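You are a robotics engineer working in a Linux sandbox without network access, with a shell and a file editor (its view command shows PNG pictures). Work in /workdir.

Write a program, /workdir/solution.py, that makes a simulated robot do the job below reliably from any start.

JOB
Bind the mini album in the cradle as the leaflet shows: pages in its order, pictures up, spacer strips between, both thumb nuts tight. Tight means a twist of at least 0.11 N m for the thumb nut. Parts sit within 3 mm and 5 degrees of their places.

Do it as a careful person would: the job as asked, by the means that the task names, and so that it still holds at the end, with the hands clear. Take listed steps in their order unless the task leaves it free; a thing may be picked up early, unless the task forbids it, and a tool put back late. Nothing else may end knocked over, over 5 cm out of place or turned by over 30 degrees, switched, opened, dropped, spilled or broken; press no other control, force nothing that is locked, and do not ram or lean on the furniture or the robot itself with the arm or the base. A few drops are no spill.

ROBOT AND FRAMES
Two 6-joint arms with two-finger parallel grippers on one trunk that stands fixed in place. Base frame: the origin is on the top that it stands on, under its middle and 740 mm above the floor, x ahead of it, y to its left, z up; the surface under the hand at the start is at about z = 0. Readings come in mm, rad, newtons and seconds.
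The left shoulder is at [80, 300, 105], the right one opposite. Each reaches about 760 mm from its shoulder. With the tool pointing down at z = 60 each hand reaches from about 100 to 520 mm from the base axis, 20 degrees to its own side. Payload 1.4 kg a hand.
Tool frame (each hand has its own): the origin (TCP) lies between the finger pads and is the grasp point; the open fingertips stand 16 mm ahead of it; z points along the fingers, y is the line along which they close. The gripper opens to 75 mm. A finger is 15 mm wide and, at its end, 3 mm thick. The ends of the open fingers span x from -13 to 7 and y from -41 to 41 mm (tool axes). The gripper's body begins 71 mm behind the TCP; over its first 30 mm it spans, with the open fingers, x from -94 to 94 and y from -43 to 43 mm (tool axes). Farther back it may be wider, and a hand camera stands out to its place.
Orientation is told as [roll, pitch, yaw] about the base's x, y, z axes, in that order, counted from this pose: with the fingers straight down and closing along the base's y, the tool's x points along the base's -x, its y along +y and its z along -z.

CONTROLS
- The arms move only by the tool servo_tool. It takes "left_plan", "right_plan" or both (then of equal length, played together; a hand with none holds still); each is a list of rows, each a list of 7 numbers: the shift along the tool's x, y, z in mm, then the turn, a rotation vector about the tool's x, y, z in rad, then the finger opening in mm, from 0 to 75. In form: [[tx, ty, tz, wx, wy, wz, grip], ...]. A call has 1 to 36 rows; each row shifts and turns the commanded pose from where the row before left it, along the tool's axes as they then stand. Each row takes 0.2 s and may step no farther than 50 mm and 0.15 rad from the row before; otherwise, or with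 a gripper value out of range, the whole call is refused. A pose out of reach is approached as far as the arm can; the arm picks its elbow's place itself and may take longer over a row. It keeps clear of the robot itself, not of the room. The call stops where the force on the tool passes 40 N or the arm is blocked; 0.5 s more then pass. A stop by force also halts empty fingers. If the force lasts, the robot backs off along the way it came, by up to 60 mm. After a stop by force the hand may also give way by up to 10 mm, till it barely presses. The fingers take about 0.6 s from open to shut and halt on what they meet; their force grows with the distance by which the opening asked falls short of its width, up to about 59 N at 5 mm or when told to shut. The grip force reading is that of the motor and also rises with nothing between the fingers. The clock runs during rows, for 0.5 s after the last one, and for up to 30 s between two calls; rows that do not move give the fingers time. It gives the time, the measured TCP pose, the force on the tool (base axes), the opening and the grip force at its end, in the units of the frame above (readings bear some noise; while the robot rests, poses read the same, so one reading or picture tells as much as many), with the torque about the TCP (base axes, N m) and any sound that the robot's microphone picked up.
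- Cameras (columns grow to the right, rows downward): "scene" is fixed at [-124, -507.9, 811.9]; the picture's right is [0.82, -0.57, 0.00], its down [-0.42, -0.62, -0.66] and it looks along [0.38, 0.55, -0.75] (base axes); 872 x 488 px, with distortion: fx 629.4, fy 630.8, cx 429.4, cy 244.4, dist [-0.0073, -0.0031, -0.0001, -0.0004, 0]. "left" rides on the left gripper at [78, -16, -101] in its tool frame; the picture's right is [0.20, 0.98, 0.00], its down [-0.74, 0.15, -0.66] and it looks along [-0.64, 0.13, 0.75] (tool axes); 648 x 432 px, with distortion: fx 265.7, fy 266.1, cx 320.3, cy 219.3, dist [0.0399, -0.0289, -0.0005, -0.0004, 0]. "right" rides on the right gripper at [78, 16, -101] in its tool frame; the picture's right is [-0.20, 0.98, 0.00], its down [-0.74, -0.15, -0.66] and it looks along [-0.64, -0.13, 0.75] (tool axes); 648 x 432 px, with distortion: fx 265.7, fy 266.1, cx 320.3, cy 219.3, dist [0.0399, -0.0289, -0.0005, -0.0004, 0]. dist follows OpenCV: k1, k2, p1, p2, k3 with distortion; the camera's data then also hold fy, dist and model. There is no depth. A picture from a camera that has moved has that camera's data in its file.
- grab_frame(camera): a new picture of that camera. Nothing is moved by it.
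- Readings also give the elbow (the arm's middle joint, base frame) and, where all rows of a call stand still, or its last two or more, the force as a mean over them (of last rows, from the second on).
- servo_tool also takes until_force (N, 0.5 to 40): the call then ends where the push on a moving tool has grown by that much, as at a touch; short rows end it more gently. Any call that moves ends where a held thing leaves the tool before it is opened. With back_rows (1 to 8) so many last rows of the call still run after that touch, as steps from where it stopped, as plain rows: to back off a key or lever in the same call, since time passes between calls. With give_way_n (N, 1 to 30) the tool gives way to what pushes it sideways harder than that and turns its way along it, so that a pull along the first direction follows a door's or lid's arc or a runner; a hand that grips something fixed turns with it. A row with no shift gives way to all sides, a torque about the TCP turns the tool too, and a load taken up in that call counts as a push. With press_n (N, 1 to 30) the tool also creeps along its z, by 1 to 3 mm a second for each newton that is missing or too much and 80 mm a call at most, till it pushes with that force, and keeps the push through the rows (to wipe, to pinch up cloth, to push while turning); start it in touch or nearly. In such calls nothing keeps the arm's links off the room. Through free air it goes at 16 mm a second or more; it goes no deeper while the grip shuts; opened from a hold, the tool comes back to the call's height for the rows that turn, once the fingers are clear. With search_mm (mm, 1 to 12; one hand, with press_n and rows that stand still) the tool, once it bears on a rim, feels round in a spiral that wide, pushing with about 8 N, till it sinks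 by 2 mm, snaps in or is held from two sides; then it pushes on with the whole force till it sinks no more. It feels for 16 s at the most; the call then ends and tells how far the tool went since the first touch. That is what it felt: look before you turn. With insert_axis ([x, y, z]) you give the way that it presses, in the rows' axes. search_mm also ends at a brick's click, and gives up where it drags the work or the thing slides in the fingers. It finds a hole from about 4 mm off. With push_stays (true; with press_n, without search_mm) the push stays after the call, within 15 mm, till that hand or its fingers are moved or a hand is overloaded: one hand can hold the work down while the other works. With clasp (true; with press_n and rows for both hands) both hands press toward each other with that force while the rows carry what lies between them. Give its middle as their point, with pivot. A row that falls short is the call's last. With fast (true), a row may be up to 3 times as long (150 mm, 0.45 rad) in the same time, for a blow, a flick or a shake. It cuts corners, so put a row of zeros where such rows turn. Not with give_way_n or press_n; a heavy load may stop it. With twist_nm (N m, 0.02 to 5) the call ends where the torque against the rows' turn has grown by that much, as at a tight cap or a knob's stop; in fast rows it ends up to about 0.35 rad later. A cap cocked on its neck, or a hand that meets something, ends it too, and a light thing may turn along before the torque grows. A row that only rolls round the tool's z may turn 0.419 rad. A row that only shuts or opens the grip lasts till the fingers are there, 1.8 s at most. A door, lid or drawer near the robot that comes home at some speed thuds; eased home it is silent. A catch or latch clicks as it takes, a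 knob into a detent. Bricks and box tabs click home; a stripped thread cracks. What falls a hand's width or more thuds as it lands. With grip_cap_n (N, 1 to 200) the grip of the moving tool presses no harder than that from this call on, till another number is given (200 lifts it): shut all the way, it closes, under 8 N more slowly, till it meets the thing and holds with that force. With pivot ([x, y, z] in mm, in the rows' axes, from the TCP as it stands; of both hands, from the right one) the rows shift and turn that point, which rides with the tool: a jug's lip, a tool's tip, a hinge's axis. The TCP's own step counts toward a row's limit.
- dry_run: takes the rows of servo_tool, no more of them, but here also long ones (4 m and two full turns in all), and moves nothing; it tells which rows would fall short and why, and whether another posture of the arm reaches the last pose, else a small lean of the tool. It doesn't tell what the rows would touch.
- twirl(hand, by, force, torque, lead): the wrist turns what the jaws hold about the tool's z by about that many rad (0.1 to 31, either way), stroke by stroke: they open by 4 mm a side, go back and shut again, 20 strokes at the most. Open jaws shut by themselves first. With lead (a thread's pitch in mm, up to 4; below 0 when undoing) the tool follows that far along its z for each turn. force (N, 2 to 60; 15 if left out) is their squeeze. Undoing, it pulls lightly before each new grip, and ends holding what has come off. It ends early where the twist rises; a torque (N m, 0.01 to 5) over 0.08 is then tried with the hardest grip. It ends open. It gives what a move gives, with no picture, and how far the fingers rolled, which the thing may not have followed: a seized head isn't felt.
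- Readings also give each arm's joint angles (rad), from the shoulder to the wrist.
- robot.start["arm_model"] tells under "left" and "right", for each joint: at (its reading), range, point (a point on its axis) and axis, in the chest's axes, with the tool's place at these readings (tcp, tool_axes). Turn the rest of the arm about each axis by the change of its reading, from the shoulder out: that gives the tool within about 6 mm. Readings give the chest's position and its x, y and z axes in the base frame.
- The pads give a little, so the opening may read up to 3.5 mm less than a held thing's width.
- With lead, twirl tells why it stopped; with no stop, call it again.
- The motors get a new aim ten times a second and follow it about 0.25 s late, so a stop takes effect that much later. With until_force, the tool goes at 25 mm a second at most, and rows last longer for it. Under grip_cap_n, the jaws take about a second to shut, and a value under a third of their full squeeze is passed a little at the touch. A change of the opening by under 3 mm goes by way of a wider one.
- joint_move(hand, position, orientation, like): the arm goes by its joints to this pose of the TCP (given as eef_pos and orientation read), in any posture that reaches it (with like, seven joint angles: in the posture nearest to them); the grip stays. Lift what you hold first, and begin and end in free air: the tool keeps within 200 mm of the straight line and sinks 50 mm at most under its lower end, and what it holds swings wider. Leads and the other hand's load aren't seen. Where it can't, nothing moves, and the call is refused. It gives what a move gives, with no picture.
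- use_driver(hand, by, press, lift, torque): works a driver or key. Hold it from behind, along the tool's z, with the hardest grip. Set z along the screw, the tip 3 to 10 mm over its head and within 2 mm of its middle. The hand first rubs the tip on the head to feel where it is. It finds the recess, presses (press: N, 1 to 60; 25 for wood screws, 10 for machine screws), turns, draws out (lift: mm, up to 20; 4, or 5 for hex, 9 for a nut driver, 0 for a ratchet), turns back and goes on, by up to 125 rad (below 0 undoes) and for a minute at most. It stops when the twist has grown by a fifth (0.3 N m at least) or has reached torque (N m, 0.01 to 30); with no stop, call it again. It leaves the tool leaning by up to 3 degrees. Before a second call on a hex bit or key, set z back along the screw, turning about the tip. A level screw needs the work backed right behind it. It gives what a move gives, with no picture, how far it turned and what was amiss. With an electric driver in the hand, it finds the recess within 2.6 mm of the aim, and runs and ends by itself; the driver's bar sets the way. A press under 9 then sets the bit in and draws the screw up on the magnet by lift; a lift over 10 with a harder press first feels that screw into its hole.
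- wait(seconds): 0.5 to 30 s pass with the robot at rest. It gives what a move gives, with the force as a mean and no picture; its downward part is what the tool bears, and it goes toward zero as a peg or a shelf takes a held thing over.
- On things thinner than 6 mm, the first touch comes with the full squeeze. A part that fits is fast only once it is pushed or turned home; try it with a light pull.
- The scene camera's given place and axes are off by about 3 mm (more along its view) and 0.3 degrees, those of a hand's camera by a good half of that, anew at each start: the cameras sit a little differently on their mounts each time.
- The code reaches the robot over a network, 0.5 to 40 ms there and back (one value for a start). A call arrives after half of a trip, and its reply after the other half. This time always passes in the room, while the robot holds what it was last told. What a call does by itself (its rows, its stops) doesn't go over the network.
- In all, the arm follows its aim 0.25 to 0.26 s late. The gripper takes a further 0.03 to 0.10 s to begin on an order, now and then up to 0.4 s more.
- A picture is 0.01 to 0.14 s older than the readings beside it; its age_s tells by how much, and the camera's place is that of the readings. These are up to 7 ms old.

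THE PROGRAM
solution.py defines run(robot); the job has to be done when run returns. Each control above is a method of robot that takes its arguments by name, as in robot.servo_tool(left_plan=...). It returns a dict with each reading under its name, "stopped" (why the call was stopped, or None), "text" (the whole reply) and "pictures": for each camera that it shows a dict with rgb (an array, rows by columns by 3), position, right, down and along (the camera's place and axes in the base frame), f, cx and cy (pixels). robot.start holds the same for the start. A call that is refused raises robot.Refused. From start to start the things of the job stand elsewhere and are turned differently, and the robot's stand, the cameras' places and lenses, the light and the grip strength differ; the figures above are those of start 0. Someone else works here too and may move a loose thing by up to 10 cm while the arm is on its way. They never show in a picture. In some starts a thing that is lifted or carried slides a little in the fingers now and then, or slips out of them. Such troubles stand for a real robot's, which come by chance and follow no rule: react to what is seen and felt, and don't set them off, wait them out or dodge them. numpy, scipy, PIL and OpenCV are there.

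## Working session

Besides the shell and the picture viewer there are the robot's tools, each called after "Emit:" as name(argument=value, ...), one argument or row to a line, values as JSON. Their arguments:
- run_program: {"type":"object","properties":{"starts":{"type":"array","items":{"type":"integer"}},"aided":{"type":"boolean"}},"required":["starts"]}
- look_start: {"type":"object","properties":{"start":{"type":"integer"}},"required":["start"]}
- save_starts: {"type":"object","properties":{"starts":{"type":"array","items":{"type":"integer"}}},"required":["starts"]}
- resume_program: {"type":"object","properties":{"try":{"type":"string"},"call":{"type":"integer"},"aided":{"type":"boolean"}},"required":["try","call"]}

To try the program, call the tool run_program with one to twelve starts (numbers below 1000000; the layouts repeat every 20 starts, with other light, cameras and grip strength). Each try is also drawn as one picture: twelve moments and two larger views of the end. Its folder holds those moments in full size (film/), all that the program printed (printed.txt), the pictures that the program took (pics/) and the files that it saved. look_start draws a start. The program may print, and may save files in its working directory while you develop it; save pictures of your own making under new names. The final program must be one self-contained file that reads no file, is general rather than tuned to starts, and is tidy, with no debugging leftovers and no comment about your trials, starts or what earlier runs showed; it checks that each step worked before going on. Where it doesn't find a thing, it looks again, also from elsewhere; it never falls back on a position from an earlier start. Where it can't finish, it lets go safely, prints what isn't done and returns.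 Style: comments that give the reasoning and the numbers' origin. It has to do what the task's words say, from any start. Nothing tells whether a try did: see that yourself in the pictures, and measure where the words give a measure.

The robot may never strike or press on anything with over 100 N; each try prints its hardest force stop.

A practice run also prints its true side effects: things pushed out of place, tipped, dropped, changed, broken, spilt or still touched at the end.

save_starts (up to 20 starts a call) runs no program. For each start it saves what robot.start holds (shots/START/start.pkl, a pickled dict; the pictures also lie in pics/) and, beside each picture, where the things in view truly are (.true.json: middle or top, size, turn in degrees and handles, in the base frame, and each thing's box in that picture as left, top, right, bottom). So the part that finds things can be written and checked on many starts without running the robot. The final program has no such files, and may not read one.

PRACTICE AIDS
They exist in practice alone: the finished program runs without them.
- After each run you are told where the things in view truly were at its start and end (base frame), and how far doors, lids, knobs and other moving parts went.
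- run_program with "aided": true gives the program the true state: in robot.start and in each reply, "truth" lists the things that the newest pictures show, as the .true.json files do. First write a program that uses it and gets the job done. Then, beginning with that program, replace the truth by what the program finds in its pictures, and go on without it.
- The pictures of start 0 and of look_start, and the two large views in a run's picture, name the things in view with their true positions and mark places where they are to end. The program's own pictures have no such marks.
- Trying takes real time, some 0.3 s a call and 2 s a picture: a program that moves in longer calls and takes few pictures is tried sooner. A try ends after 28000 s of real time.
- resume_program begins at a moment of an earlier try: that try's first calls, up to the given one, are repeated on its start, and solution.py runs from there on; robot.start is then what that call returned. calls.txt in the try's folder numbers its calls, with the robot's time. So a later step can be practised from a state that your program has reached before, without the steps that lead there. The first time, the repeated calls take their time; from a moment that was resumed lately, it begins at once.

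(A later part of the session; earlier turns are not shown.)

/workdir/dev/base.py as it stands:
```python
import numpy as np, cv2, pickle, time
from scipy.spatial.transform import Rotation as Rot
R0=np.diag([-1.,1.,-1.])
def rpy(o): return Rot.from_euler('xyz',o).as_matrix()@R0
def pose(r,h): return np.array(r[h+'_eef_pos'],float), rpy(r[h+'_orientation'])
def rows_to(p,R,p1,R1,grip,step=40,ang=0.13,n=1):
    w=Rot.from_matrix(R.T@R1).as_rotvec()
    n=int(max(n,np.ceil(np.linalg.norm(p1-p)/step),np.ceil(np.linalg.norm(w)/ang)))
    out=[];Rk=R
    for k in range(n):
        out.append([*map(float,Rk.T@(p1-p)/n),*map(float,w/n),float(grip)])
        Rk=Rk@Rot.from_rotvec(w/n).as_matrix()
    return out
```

Emit:
run_program(
  starts=[0],
  aided=true,
)

```text
start 0: the program ran to its end; ended at 19 s after 17 calls; force stops 0; side effects: none; picture: runs/002_start0/film.png
truly, at the start (base frame, mm): binding cradle middle [230.0, 20.0, 23.0], turned -90.0 degrees; post cover middle [225.0, -295.0, 42.0], turned -90.0 degrees; spacer strip middle [182.0, -145.0, 22.0], turned -89.0 degrees; album page middle [335.0, 181.0, 23.0], turned -87.0 degrees; spacer strip middle [236.0, -145.0, 22.0], turned -92.0 degrees; album page middle [225.0, 331.0, 23.0], turned -89.0 degrees; spacer strip middle [290.0, -145.0, 22.0], turned -90.0 degrees; album page middle [335.0, 331.0, 23.0], turned -91.0 degrees; spacer strip middle [344.0, -145.0, 22.0], turned -88.0 degrees; album page middle [225.0, 181.0, 23.0], turned -93.0 degrees; spacer strip middle [398.0, -145.0, 22.0], turned -91.0 degrees; patterned cover middle [335.0, -295.0, 22.0], turned -92.0 degrees; thumb nut middle [360.0, 55.0, 14.0], turned 90.0 degrees; thumb nut middle [351.0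, -30.0, 14.0], turned -4.0 degrees; drying rest middle [280.0, 335.0, 14.0], turned -90.0 degrees; drying rest middle [280.0, -295.0, 14.0], turned -90.0 degrees
truly, at the end (base frame, mm): binding cradle middle [230.0, 20.0, 23.0], turned -90.0 degrees; post cover middle [225.0, -295.0, 42.0], turned -90.0 degrees; spacer strip middle [182.0, -145.0, 22.0], turned -89.0 degrees; album page middle [335.0, 181.0, 23.0], turned -87.0 degrees; spacer strip middle [236.0, -145.0, 22.0], turned -92.0 degrees; album page middle [225.0, 331.0, 23.0], turned -89.0 degrees; spacer strip middle [290.0, -145.0, 22.0], turned -90.0 degrees; album page middle [335.0, 331.0, 23.0], turned -91.0 degrees; spacer strip middle [344.0, -145.0, 22.0], turned -88.0 degrees; album page middle [225.0, 181.0, 23.0], turned -93.0 degrees; spacer strip middle [398.0, -145.0, 22.0], turned -91.0 degrees; patterned cover middle [335.0, -295.0, 22.0], turned -92.0 degrees; thumb nut middle [360.0, 55.0, 14.0], turned 90.0 degrees; thumb nut middle [351.0, -30.0, 14.0], turned -4.0 degrees; drying rest middle [280.0, 335.0, 14.0], turned -90.0 degrees; project board middle [290.0, 20.0, 4.0], turned -90.0 degrees
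.0, 0.6] None 1.4 []
clock: 1.4
left_eef_pos: [330.3, 199.7, 158.7]
left_orientation: [-0.007, 0.0, -0.004]
left_contact_force: [4.8, -2.0, 0.6]
left_moment: [-0.03, -0.04, -0.08]
left_opening: 75.0
left_finger_force: 0.0
left_joint angles: [0.305, 0.229, 0.0, 1.436, 1.475, 1.564, 0.302]
left_elbow: [133.1, 275.9, 363.8]
right_eef_pos: [397.0, -297.4, 131.6]
right_orientation: [0.004, 0.002, -0.005]
right_contact_force: [0.3, -0.7, 0.3]
right_moment: [-0.01, 0.02, 0.01]
right_opening: 75.0
right_finger_force: 0.1
right_joint angles: [0.005, 0.433, 0.0, 1.271, 1.44, 1.567, 0.01]
right_elbow: [191.5, -298.8, 348.1]
left joints allow a turn about the tool's z of: [2.443, -1.745]
chest position: [-0.1, 0.1, 105.0]
chest axes: [[1.0, 0.0, 0.0], [0.0, 1.0, 0.0], [0.0, 0.0, 1.0]]
left [330. 100. 200.] [0, -0.3, 0] -> [329.0, 101.1, 200.0] [0.0, -0.29, -0.005] [-5.7, 4.4, -4.3] None 2.5 []
left [370.  60. 200.] [0, -0.4, 0] -> [368.9, 60.1, 199.2] [0.0, -0.393, -0.009] [-6.0, 5.1, -4.9] None 3.4 []
left [370.   0. 130.] [0, -0.4, 0] -> [369.6, 0.0, 131.1] [-0.002, -0.393, -0.009] [-1.9, 1.9, 1.1] None 4.5 []
left [300.  20. 130.] [0, 0, 0] -> [301.7, 19.1, 129.4] [-0.002, -0.007, 0.0] [-5.4, 5.0, -3.3] None 5.8 []
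left [260.  20. 100.] [0, 0, 0] -> [259.9, 20.3, 99.4] [0.007, 0.003, 0.0] [4.4, -5.3, 1.4] None 6.7 []
left [260.  20.  70.] [0, 0, 0] -> [259.5, 19.6, 71.9] [0.002, -0.002, 0.0] [1.2, -2.0, 2.0] None 7.4 []
left [260.  20.  90.] [0, 0.5, 0] -> [270.6, 9.2, 78.0] [-0.052, 0.318, -0.012] [-7.2, 5.6, -3.8] None 8.7 []
left [260. 181.  70.] [0, 0, 0] -> [260.3, 181.4, 63.5] [0.0, -0.112, 0.01] [4.3, -2.6, 0.7] None 10.2 []
left [360. 181.  70.] [0, 0, 0] -> [360.8, 181.8, 75.3] [-0.003, -0.126, 0.007] [-6.1, 1.9, -2.0] None 11.3 []
left [300. 300. 150.] [0, 0, 0] -> [291.8, 301.2, 147.6] [0.0, -0.119, 0.005] [5.3, 0.0, 2.1] None 12.7 []
right [ 300. -295.  120.] [0, 0, 0] -> [300.1, -294.7, 119.9] [0.002, -0.002, 0.004] [4.7, -1.5, 2.0] None 13.8 []
right [ 260. -295.  100.] [0, 0, 0] -> [259.6, -294.9, 99.7] [0.002, -0.002, 0.002] [4.0, -0.9, 0.6] None 14.7 []
right [ 300. -145.   70.] [0, 0, 0] -> [298.8, -144.5, 71.1] [0.002, 0.002, 0.004] [-5.0, -2.9, -1.1] None 16.0 []
right [370. -30.  50.] [0, 0, 0] -> [370.5, -30.4, 50.8] [0.005, 0.0, 0.002] [-7.9, -5.0, -1.5] None 17.3 []
right [370. -60. 130.] [0, -0.4, 0] -> [370.1, -59.5, 128.1] [0.002, -0.394, 0.0] [3.6, 2.5, 1.4] None 18.6 []
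dict_keys(['stopped', 'text', 'taken', 'truth', 'pictures']) taken
```

```bash
cd /workdir; cat runs/002_start0/calls.txt | cut -c1-200 | head -20; ls runs/002_start0 runs/002_start0/*/; cat dev/base.py > solution.py; cat >> solution.py <<'EOF'
def run(robot):
    r=robot.start; log=[]
    cmd={h:pose(r,h) for h in('left','right')}
    def go(h,p,o,g=75,pic=True):
        nonlocal r
        p=np.array(p,float);R=rpy(o)
        r=robot.servo_tool(**{h+'_plan':rows_to(*cmd[h],p,R,g)})
        cmd[h]=(p,R)
        print(h,p,o,'->',r[h+'_eef_pos'],r[h+'_orientation'],r[h+'_contact_force'],r['stopped'],r['clock'])
        if pic:
            g=robot.grab_frame(camera=h)
            log.append((h,r,g))
    go('left',[330,200,160],[0,0,0],pic=False)
    go('left',[330,100,200],[0,-0.6,0])
    go('left',[390,80,190],[0,-0.7,0])
    go('left',[390,0,110],[0,-0.7,0])
    go('left',[300,20,130],[0,0,0])
    go('left',[260,20,100],[0,0,0])
    go('left',[250,20,60],[0,0,0])
    go('left',[250,181,60],[0,0,0])
    go('left',[350,181,60],[0,0,0])
    go('left',[300,300,150],[0,0,0])
    go('right',[300,-295,120],[0,0,0])
    go('right',[250,-295,90],[0,0,0])
    go('right',[300,-145,60],[0,0,0])
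    go('right',[360,-30,50],[0,0,0])
    go('right',[390,-60,110],[0,-0.7,0])
    g=robot.grab_frame(camera='scene'); 
    pickle.dump(log,open('log.pkl','wb'))
EOF
```

```text
1 1.4 s servo_tool
2 2.5 s servo_tool
3 3.4 s servo_tool
4 4.5 s servo_tool
5 5.8 s servo_tool
6 6.7 s servo_tool
7 7.4 s servo_tool
8 8.7 s servo_tool
9 10.2 s servo_tool
10 11.3 s servo_tool
11 12.7 s servo_tool
12 13.8 s servo_tool
13 14.7 s servo_tool
14 16.0 s servo_tool
15 17.3 s servo_tool
16 18.6 s servo_tool
17 18.6 s grab_frame
runs/002_start0:
calls.txt
film
film.png
log.pkl
pics
printed.txt
solution.py

runs/002_start0/film/:
00_0s.png
01_0s.png
02_6s.png
03_6s.png
04_11s.png
05_11s.png
06_17s.png
07_17s.png
08_19s.png
09_19s.png
10_19s.png
11_19s.png

runs/002_start0/pics/:
000_left.json
000_left.png
000_right.json
000_right.png
000_scene.json
000_scene.png
020_scene.json
020_scene.png
```

Emit:
run_program(
  starts=[0],
  aided=true,
)

```text
start 0: the program ran to its end; ended at 19 s after 30 calls; force stops 0; side effects: none; picture: runs/003_start0/film.png
truly, at the start (base frame, mm): binding cradle middle [230.0, 20.0, 23.0], turned -90.0 degrees; post cover middle [225.0, -295.0, 42.0], turned -90.0 degrees; spacer strip middle [182.0, -145.0, 22.0], turned -89.0 degrees; album page middle [335.0, 181.0, 23.0], turned -87.0 degrees; spacer strip middle [236.0, -145.0, 22.0], turned -92.0 degrees; album page middle [225.0, 331.0, 23.0], turned -89.0 degrees; spacer strip middle [290.0, -145.0, 22.0], turned -90.0 degrees; album page middle [335.0, 331.0, 23.0], turned -91.0 degrees; spacer strip middle [344.0, -145.0, 22.0], turned -88.0 degrees; album page middle [225.0, 181.0, 23.0], turned -93.0 degrees; spacer strip middle [398.0, -145.0, 22.0],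 turned -91.0 degrees; patterned cover middle [335.0, -295.0, 22.0], turned -92.0 degrees; thumb nut middle [360.0, 55.0, 14.0], turned 90.0 degrees; thumb nut middle [351.0, -30.0, 14.0], turned -4.0 degrees; drying rest middle [280.0, 335.0, 14.0], turned -90.0 degrees; drying rest middle [280.0, -295.0, 14.0], turned -90.0 degrees
truly, at the end (base frame, mm): binding cradle middle [230.0, 20.0, 23.0], turned -90.0 degrees; post cover middle [225.0, -295.0, 42.0], turned -90.0 degrees; album page middle [335.0, 181.0, 23.0], turned -87.0 degrees; spacer strip middle [236.0, -145.0, 22.0], turned -92.0 degrees; album page middle [225.0, 331.0, 23.0], turned -89.0 degrees; spacer strip middle [290.0, -145.0, 22.0], turned -90.0 degrees; album page middle [335.0, 331.0, 23.0], turned -91.0 degrees; spacer strip middle [344.0, -145.0, 22.0], turned -88.0 degrees; album page middle [225.0, 181.0, 23.0], turned -93.0 degrees; spacer strip middle [398.0, -145.0, 22.0], turned -91.0 degrees; patterned cover middle [335.0, -295.0, 22.0], turned -92.0 degrees; thumb nut middle [360.0, 55.0, 14.0], turned 90.0 degrees; thumb nut middle [351.0, -30.0, 14.0], turned -4.0 degrees; drying rest middle [280.0, 335.0, 14.0], turned -90.0 degrees; project board middle [290.0, 20.0, 4.0], turned -90.0 degrees; drying rest middle [290.0, -145.0, 14.0], turned -90.0 degrees
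left [330. 200. 160.] [0, 0, 0] -> [330.3, 199.4, 158.2] [-0.009, 0.002, -0.004] [6.2, -2.4, 1.6] None 1.4
left [330. 100. 200.] [0, -0.6, 0] -> [329.5, 99.9, 198.5] [0.009, -0.588, -0.014] [1.3, -2.0, 2.5] None 2.9
left [390.  80. 190.] [0, -0.7, 0] -> [388.6, 79.8, 188.2] [-0.007, -0.689, 0.005] [-5.2, 2.7, -4.1] None 3.8
left [390.   0. 110.] [0, -0.7, 0] -> [389.5, 0.4, 109.2] [-0.002, -0.689, -0.006] [-4.3, 7.6, -2.2] None 4.9
left [300.  20. 130.] [0, 0, 0] -> [300.8, 19.2, 129.7] [-0.002, -0.007, 0.003] [-6.6, 5.6, -3.4] None 6.6
left [260.  20. 100.] [0, 0, 0] -> [259.7, 19.2, 99.8] [0.005, 0.0, -0.005] [5.5, -5.5, 1.0] None 7.6
left [250.  20.  60.] [0, 0, 0] -> [249.9, 19.8, 59.9] [0.003, 0.0, -0.005] [3.5, -3.7, 1.4] None 8.5
left [250. 181.  60.] [0, 0, 0] -> [249.7, 180.4, 59.2] [0.009, -0.002, 0.003] [2.2, -2.1, 0.4] None 10.0
left [350. 181.  60.] [0, 0, 0] -> [349.4, 180.7, 59.1] [0.007, -0.011, 0.004] [-6.5, 1.3, -0.6] None 11.1
left [300. 300. 150.] [0, 0, 0] -> [299.8, 299.4, 147.6] [0.009, -0.002, 0.004] [3.2, -0.9, 0.0] None 12.5
right [ 300. -295.  120.] [0, 0, 0] -> [300.0, -294.9, 119.9] [0.002, 0.0, 0.004] [4.0, -0.9, 1.8] None 13.6
right [ 250. -295.   90.] [0, 0, 0] -> [249.3, -293.7, 90.9] [0.002, -0.002, 0.004] [3.3, -0.7, 1.7] None 14.5
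right [ 300. -145.   60.] [0, 0, 0] -> [298.4, -144.5, 60.0] [0.002, 0.002, 0.004] [-3.6, -1.9, -2.0] None 16.0
right [360. -30.  50.] [0, 0, 0] -> [359.7, -29.2, 51.0] [0.005, -0.002, 0.004] [-6.3, -5.7, -1.6] None 17.4
right [390. -60. 110.] [0, -0.7, 0] -> [390.0, -60.1, 109.2] [0.007, -0.689, -0.009] [4.0, 3.8, 1.6] None 19.1
```

```bash
cd /workdir; ls runs/003_start0/pics/*.png; cat > dev/mont.py <<'EOF'
import sys
from PIL import Image, ImageDraw
def mont(files,out,cols=2,scale=1.0,rot=True,crop=None):
    ims=[]
    for f in files:
        im=Image.open(f).convert('RGB') if isinstance(f,str) else Image.fromarray(f)
        if crop: im=im.crop(crop)
        if rot: im=im.rotate(180)
        im=im.resize((int(im.width*scale),int(im.height*scale)),Image.LANCZOS)
        if isinstance(f,str): ImageDraw.Draw(im).text((3,3),f.split('/')[-1],fill=(255,255,0))
        ims.append(im)
    w=max(i.width for i in ims);h=max(i.height for i in ims)
    W=Image.new('RGB',(w*cols,h*((len(ims)+cols-1)//cols)))
    for k,im in enumerate(ims): W.paste(im,((k%cols)*w,(k//cols)*h))
    W.save(out)
if __name__=='__main__':
    mont(sys.argv[5:],sys.argv[1],int(sys.argv[2]),float(sys.argv[3]),bool(int(sys.argv[4])))
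EOF
f=($(ls runs/003_start0/pics/*.png | grep -v 000_)); python3 dev/mont.py /tmp/a.png 2 1.4 1 ${f[0]} ${f[1]} ${f[2]} ${f[13]};  python3 dev/mont.py /tmp/b.png 3 1 1 ${f[3]} ${f[4]} ${f[5]} ${f[6]} ${f[7]} ${f[9]} ${f[10]} ${f[11]} ${f[12]}
```

```text
runs/003_start0/pics/000_left.png
runs/003_start0/pics/000_right.png
runs/003_start0/pics/000_scene.png
runs/003_start0/pics/003_left.png
runs/003_start0/pics/005_left.png
runs/003_start0/pics/007_left.png
runs/003_start0/pics/010_left.png
runs/003_start0/pics/012_left.png
runs/003_start0/pics/014_left.png
runs/003_start0/pics/016_left.png
runs/003_start0/pics/018_left.png
runs/003_start0/pics/021_left.png
runs/003_start0/pics/023_right.png
runs/003_start0/pics/025_right.png
runs/003_start0/pics/027_right.png
runs/003_start0/pics/029_right.png
runs/003_start0/pics/032_right.png
runs/003_start0/pics/033_scene.png
```

View /tmp/a.png

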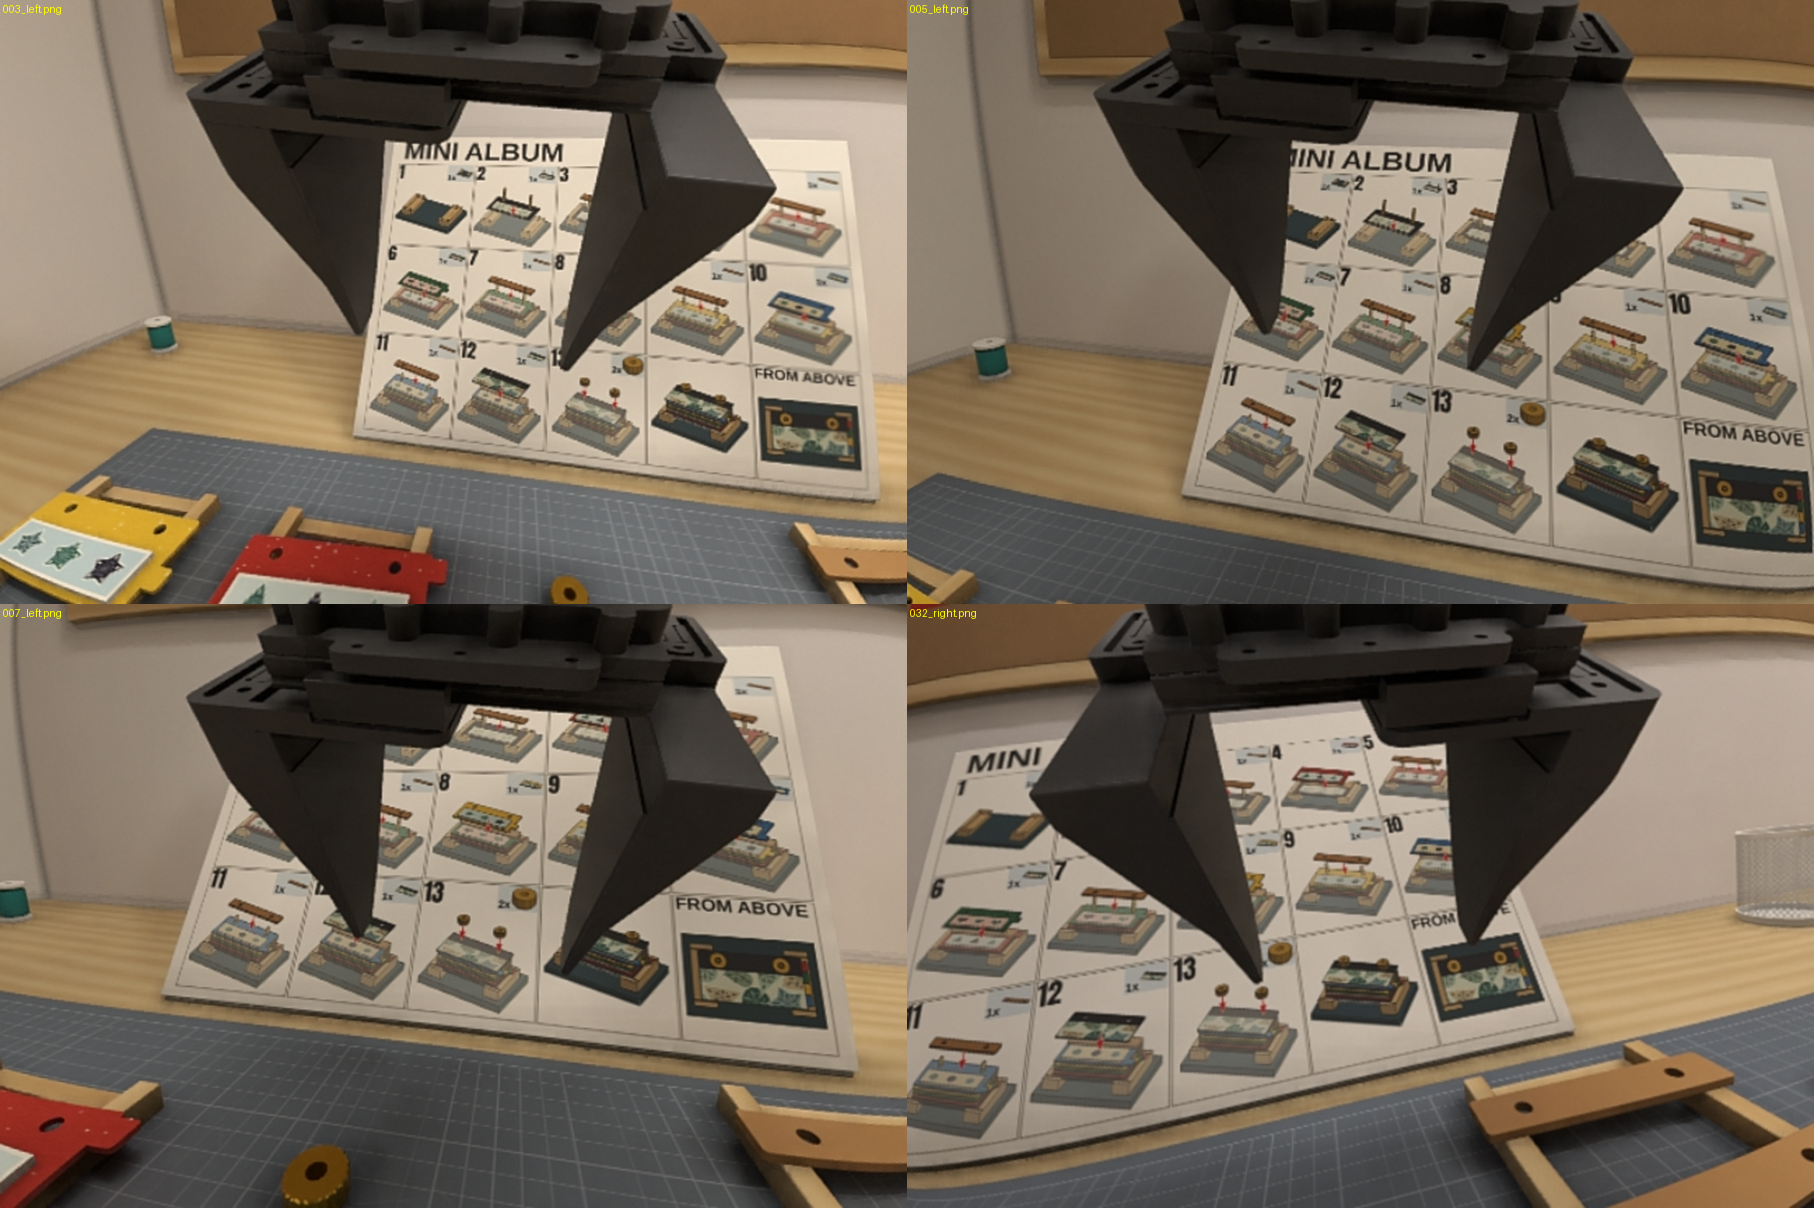

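View /tmp/b.png

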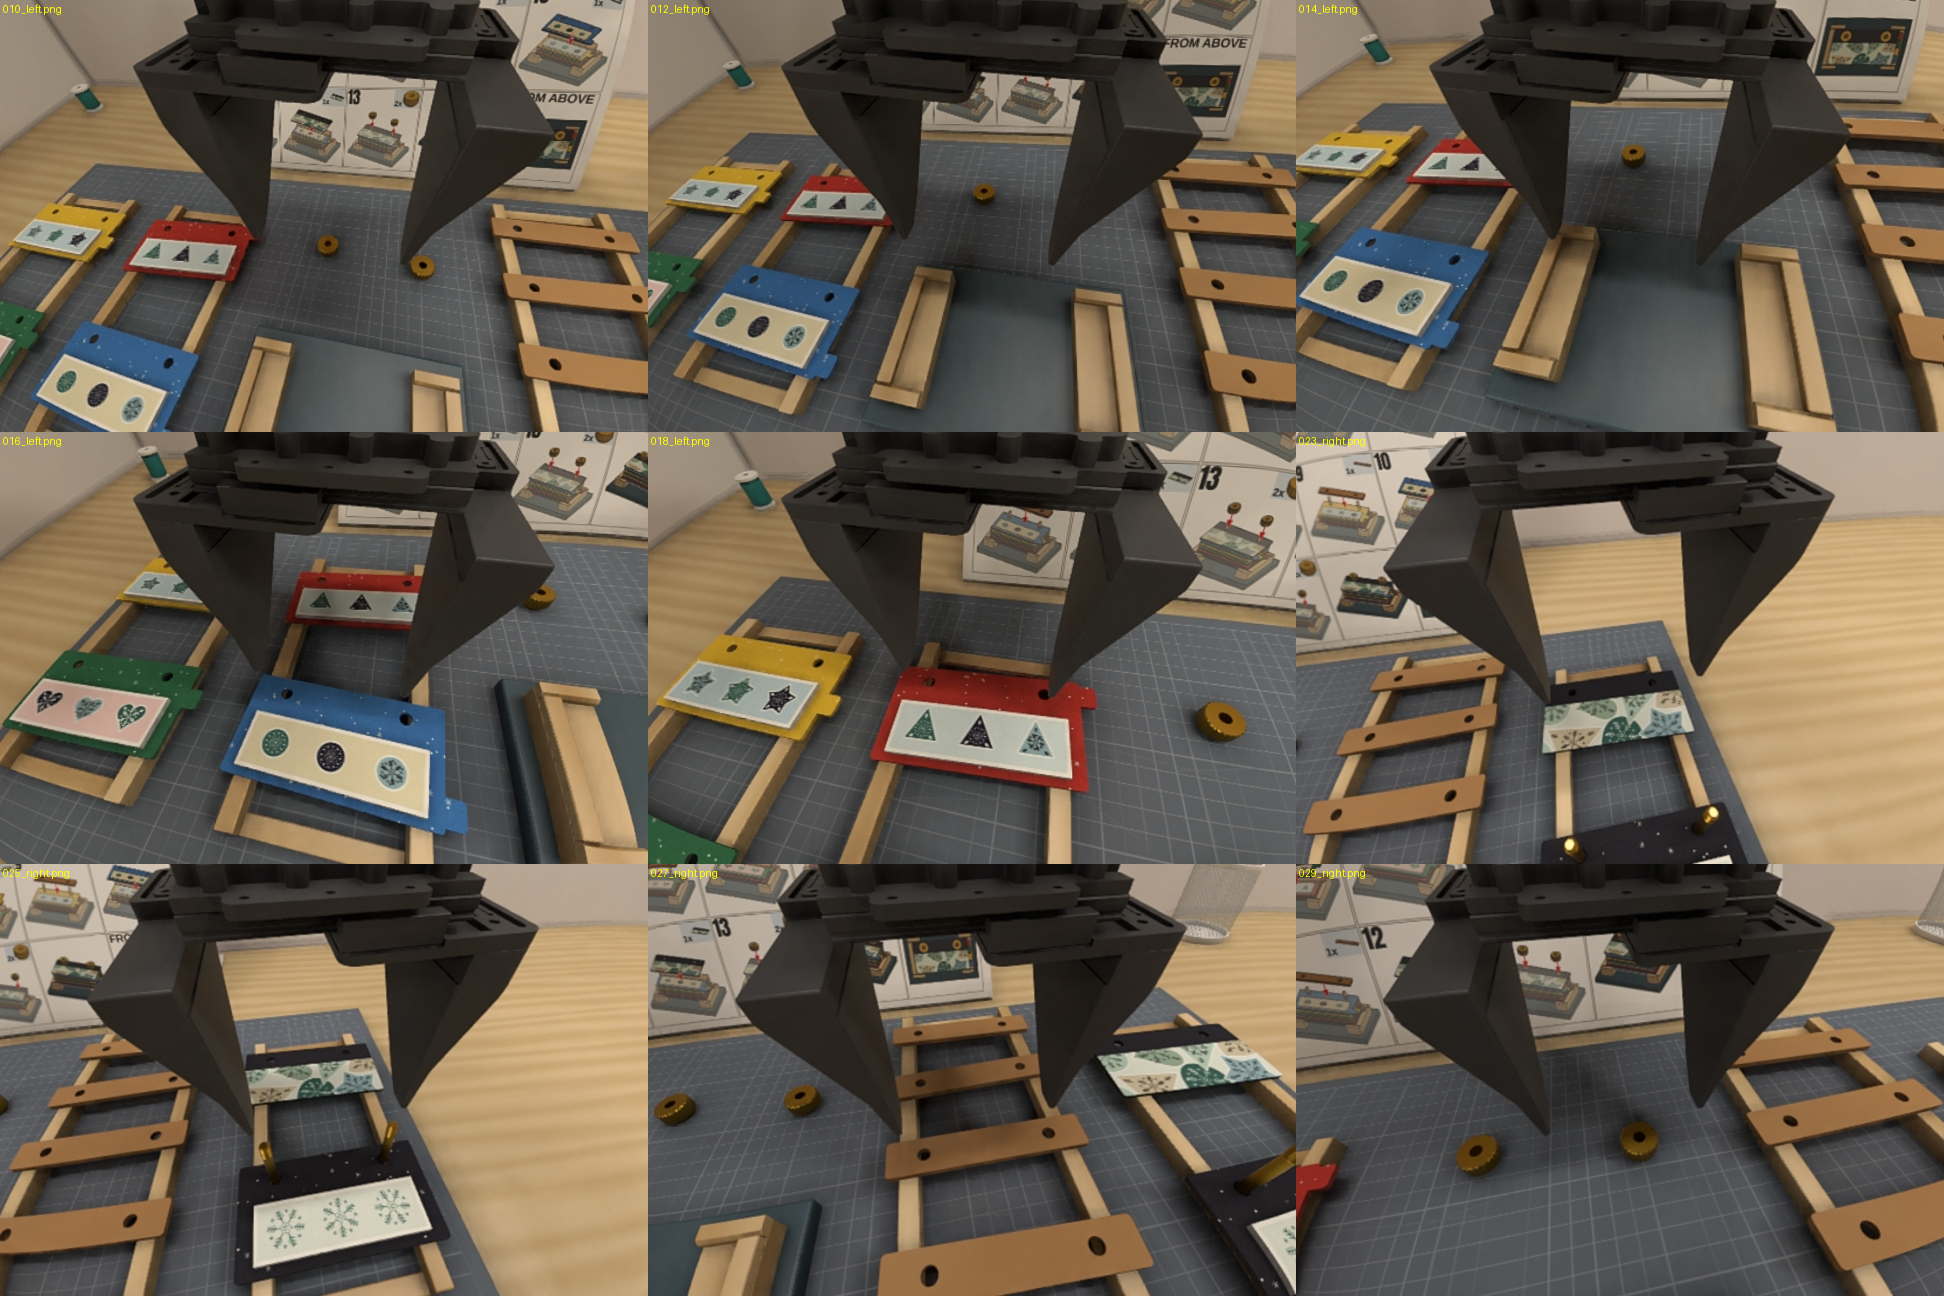

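```bash
cd /workdir; python3 -c "
from PIL import Image
P='runs/003_start0/pics/'
a=Image.open(P+'007_left.png').rotate(180).crop((380,200,620,320)).resize((1200,600),Image.LANCZOS)
b=Image.open(P+'014_left.png').rotate(180).crop((180,210,560,432)).resize((1200,700),Image.LANCZOS)
W=Image.new('RGB',(1200,1300));W.paste(a,(0,0));W.paste(b,(0,600));W.save('/tmp/a.png')
"
```

```text
(no output)
```

View /tmp/a.png

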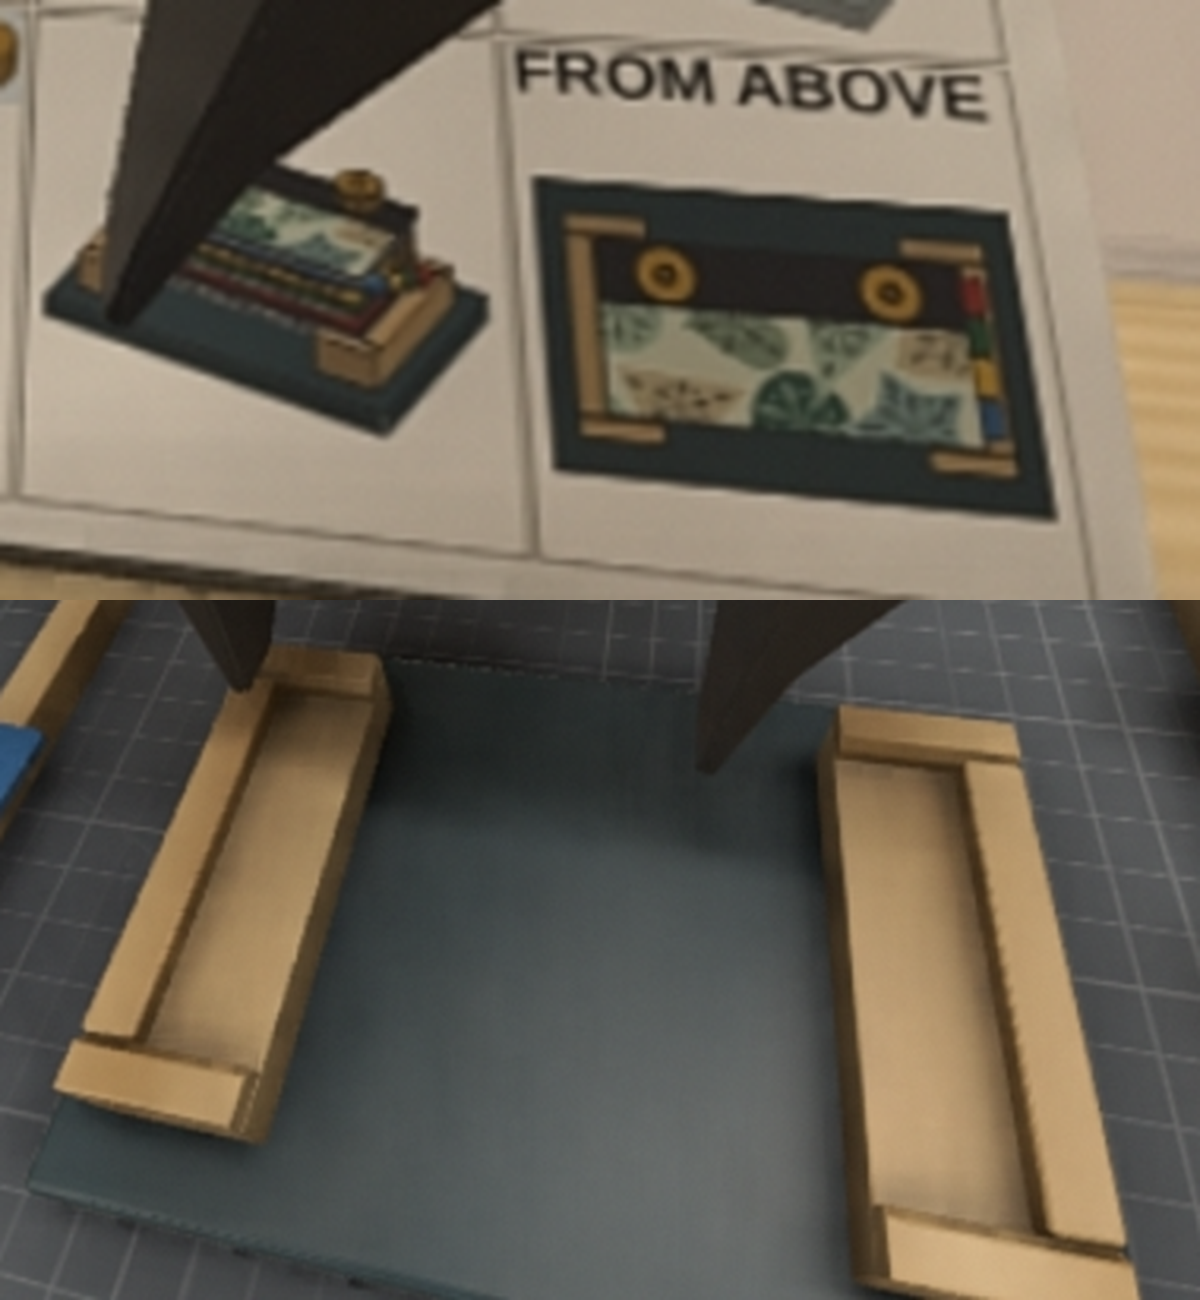

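```bash
cd /workdir; cat > dev/vis0.py <<'EOF'
import numpy as np, cv2, pickle
from scipy.spatial.transform import Rotation as Rot
class Cam:
    def __init__(s,p):
        s.rgb=p['rgb']; s.p=np.array(p['position'],float)
        R=np.array([p['right'],p['down'],p['along']],float).T
        u,_,v=np.linalg.svd(R); s.R=u@v
        s.f=np.array([p['f'],p.get('fy',p['f'])]); s.c=np.array([p['cx'],p['cy']]); s.d=np.array(p.get('dist',np.zeros(5)),float)
    def proj(s,X):
        q=(np.asarray(X,float)-s.p)@s.R
        return s.projc(q)
    def projc(s,q):
        x=q[...,0]/q[...,2];y=q[...,1]/q[...,2];r=x*x+y*y;k1,k2,p1,p2,k3=s.d
        g=1+r*(k1+r*(k2+r*k3))
        return np.stack([x*g+2*p1*x*y+p2*(r+2*x*x),y*g+p1*(r+2*y*y)+2*p2*x*y],-1)*s.f+s.c
    def ray(s,uv):
        uv=np.asarray(uv,float).reshape(-1,1,2)
        K=np.array([[s.f[0],0,s.c[0]],[0,s.f[1],s.c[1]],[0,0,1]])
        n=cv2.undistortPointsIter(uv,K,s.d,None,None,(3,40,1e-9)).reshape(-1,2)
        return np.c_[n,np.ones(len(n))]@s.R.T
    def hit(s,uv,z):
        d=s.ray(uv); return s.p+d*((z-s.p[2])/d[:,2])[:,None]
def boxlines(c,size,yaw):
    R=Rot.from_euler('z',yaw,degrees=True).as_matrix()
    V=np.array([[i,j,k] for i in(-.5,.5) for j in(-.5,.5) for k in(-.5,.5)])*size@R.T+c
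    return [(V[a],V[b]) for a in range(8) for b in range(a) if bin(a^b).count('1')==1]
def draw(im,cam,lines,sc,col=(0,255,0)):
    for a,b in lines:
        P=a+(b-a)*np.linspace(0,1,12)[:,None]
        q=(P-cam.p)@cam.R
        ok=(q[:,2]>10)&(np.hypot(q[:,0],q[:,1])<1.6*q[:,2])
        if ok.sum()<2: continue
        uv=(cam.proj(P[ok])+.5)*sc-.5
        cv2.polylines(im,[np.round(uv*16).astype(np.int32)],False,col,1,cv2.LINE_AA,4)
EOF
cat > /tmp/t.py <<'EOF'
import sys; sys.path.insert(0,'dev')
from vis0 import *; from mont import mont
log=pickle.load(open('runs/003_start0/log.pkl','rb'))
th={}
for h,r,g in log:
    for t in (g['truth']['things'] if isinstance(g['truth'],dict) else g['truth']): th[(t['name'],tuple(t['centre']))]=t
for k,t in th.items():
    if 'board' in k[0] or 'rest' in k[0] or 'leaf' in k[0]: print(t)
print({k[0] for k in th})
ims=[]
for i in (3,5,10,11):
    h,r,g=log[i]; cam=Cam(g['pictures'][h]); im=cv2.resize(cam.rgb,None,fx=1.4,fy=1.4,interpolation=cv2.INTER_CUBIC)
    for t in th.values(): draw(im,cam,boxlines(np.array(t['centre']),np.array(t['size']),t['yaw']),1.4)
    ims.append(im)
mont(ims,'/tmp/a.png',2)
EOF
python3 /tmp/t.py
```

```text
{'name': 'drying rest', 'centre': [280.0, -295.0, 14.0], 'size': [98.0, 210.0, 12.0], 'yaw': -90.0, 'tilt': 0, 'foot_top_z': [8.0, 20.0]}
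{'name': 'drying rest', 'centre': [280.0, 185.0, 14.0], 'size': [98.0, 210.0, 12.0], 'yaw': -90.0, 'tilt': 0, 'foot_top_z': [8.0, 20.0]}
{'name': 'leaflet', 'centre': [570.0, 20.0, 133.0], 'size': [420.0, 193.0, 265.0], 'yaw': -90.0, 'tilt': 0, 'foot_top_z': [0.0, 265.0]}
{'name': 'project board', 'centre': [290.0, 20.0, 4.0], 'size': [780.0, 320.0, 8.0], 'yaw': -90.0, 'tilt': 0, 'foot_top_z': [0.0, 8.0]}
{'name': 'drying rest', 'centre': [280.0, 335.0, 14.0], 'size': [98.0, 210.0, 12.0], 'yaw': -90.0, 'tilt': 0, 'foot_top_z': [8.0, 20.0]}
{'name': 'drying rest', 'centre': [290.0, -145.0, 14.0], 'size': [98.0, 280.0, 12.0], 'yaw': -90.0, 'tilt': 0, 'foot_top_z': [8.0, 20.0]}
{'album page', 'leaflet', 'binding cradle', 'thumb nut', 'patterned cover', 'drying rest', 'post cover', 'spacer strip', 'project board'}
```

View /tmp/a.png

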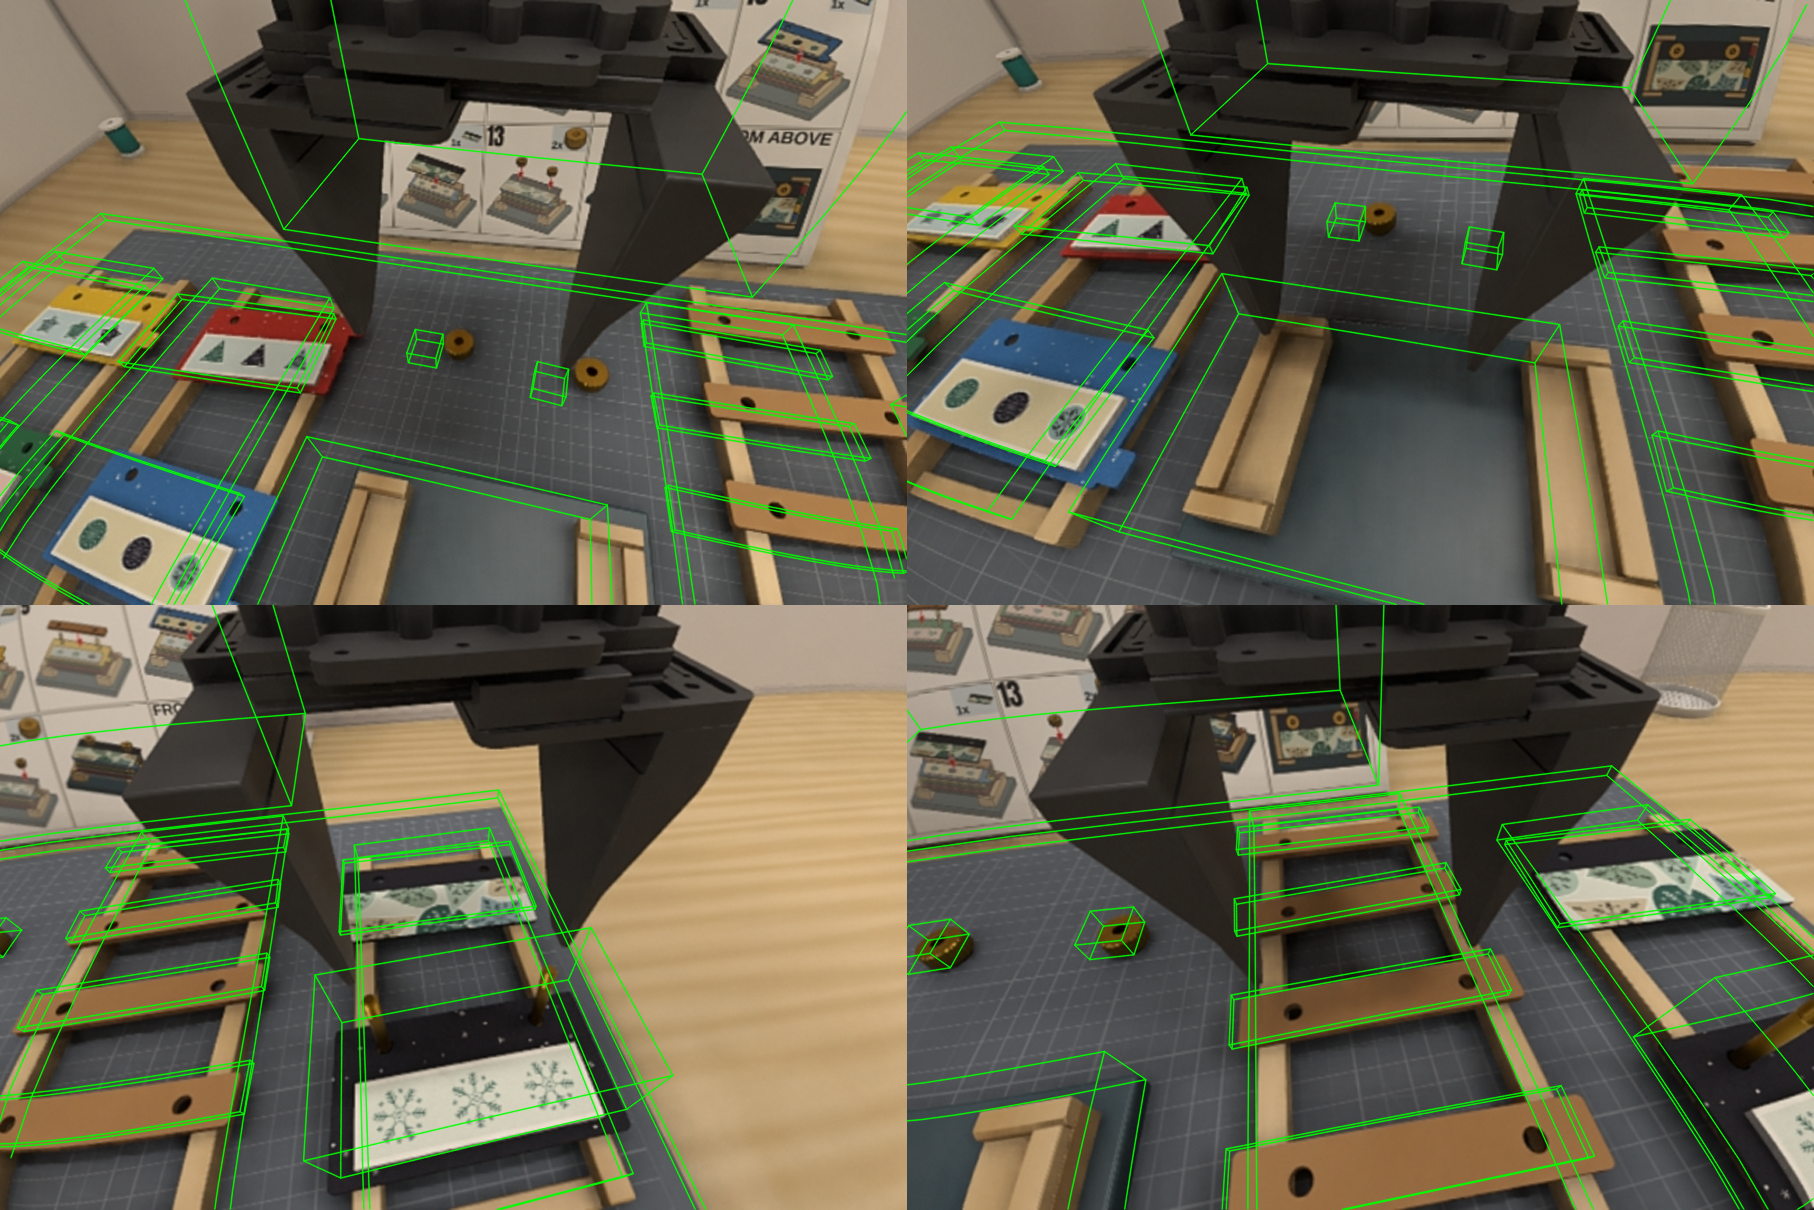

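```bash
cd /workdir; cat > dev/grid.py <<'EOF'
from vis0 import *
from scipy import ndimage as ndi
MAT_Z=8.
def ridges(cam,sig=0.9):
    g=np.log(cam.rgb.astype(np.float32).mean(2)+8)
    def D(oy,ox): return ndi.gaussian_filter(g,sig,order=(oy,ox))
    gx,gy,xx,xy,yy=D(0,1),D(1,0),D(0,2),D(1,1),D(2,0)
    m=(xx+yy)/2; d=np.hypot((xx-yy)/2,xy); lam=m-d
    ang=0.5*np.arctan2(2*xy,xx-yy)+np.pi/2
    nx,ny=np.cos(ang),np.sin(ang)
    t=-(gx*nx+gy*ny)/np.minimum(lam,-1e-6)
    sm=cv2.GaussianBlur(g,(0,0),2.0)
    flat=np.hypot(cv2.Sobel(sm,cv2.CV_32F,1,0),cv2.Sobel(sm,cv2.CV_32F,0,1))/8
    ok=(np.abs(t*nx)<=.5)&(np.abs(t*ny)<=.5)&(lam<-0.008)&(np.abs(m+d)<0.5*-lam)&(flat<0.03)
    v,u=np.nonzero(ok)
    return np.c_[u+t[ok]*nx[ok],v+t[ok]*ny[ok]],np.c_[nx[ok],ny[ok]],-lam[ok]
def rectify(cam,z,x0,x1,y0,y1,s):
    X,Y=np.meshgrid(np.arange(x1,x0,-1/s),np.arange(y1,y0,-1/s),indexing='ij')
    P=np.stack([X,Y,np.full_like(X,z)],-1); q=(P-cam.p)@cam.R
    uv=cam.projc(q).astype(np.float32); uv[(q[...,2]<5)|(np.hypot(q[...,0],q[...,1])>1.55*q[...,2])]=-50
    return cv2.remap(cam.rgb,uv[...,0],uv[...,1],cv2.INTER_CUBIC)
EOF
cat > /tmp/t.py <<'EOF'
import sys; sys.path.insert(0,'dev')
from grid import *; from mont import mont
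log=pickle.load(open('runs/003_start0/log.pkl','rb'))
ims=[]
for i in (3,12):
    h,r,g=log[i]; cam=Cam(g['pictures'][h]); im=cv2.resize(cam.rgb,None,fx=1.4,fy=1.4,interpolation=cv2.INTER_CUBIC)
    P,N,S=ridges(cam); print(len(P),np.percentile(S,[10,50,90]))
    for p in P: cv2.circle(im,tuple(np.round((p+.5)*1.4-.5).astype(int)),0,(255,0,0))
    ims.append(im[::-1,::-1].copy())
s=pickle.load(open('shots/17/start.pkl','rb')); cam=Cam(s['scene'] if 'scene' in s else s['pictures']['scene'])
ims.append(rectify(cam,8,110,470,-250,290,1.68))
h,r,g=log[12]; cam=Cam(g['pictures'][h]);ims.append(rectify(cam,8,280,460,-160,110,3.36))
mont(ims,'/tmp/a.png',2,rot=False)
EOF
python3 /tmp/t.py
```

```text
17902 [0.0097408  0.02773546 0.0765124 ]
19958 [0.00995644 0.03233194 0.07942415]
```

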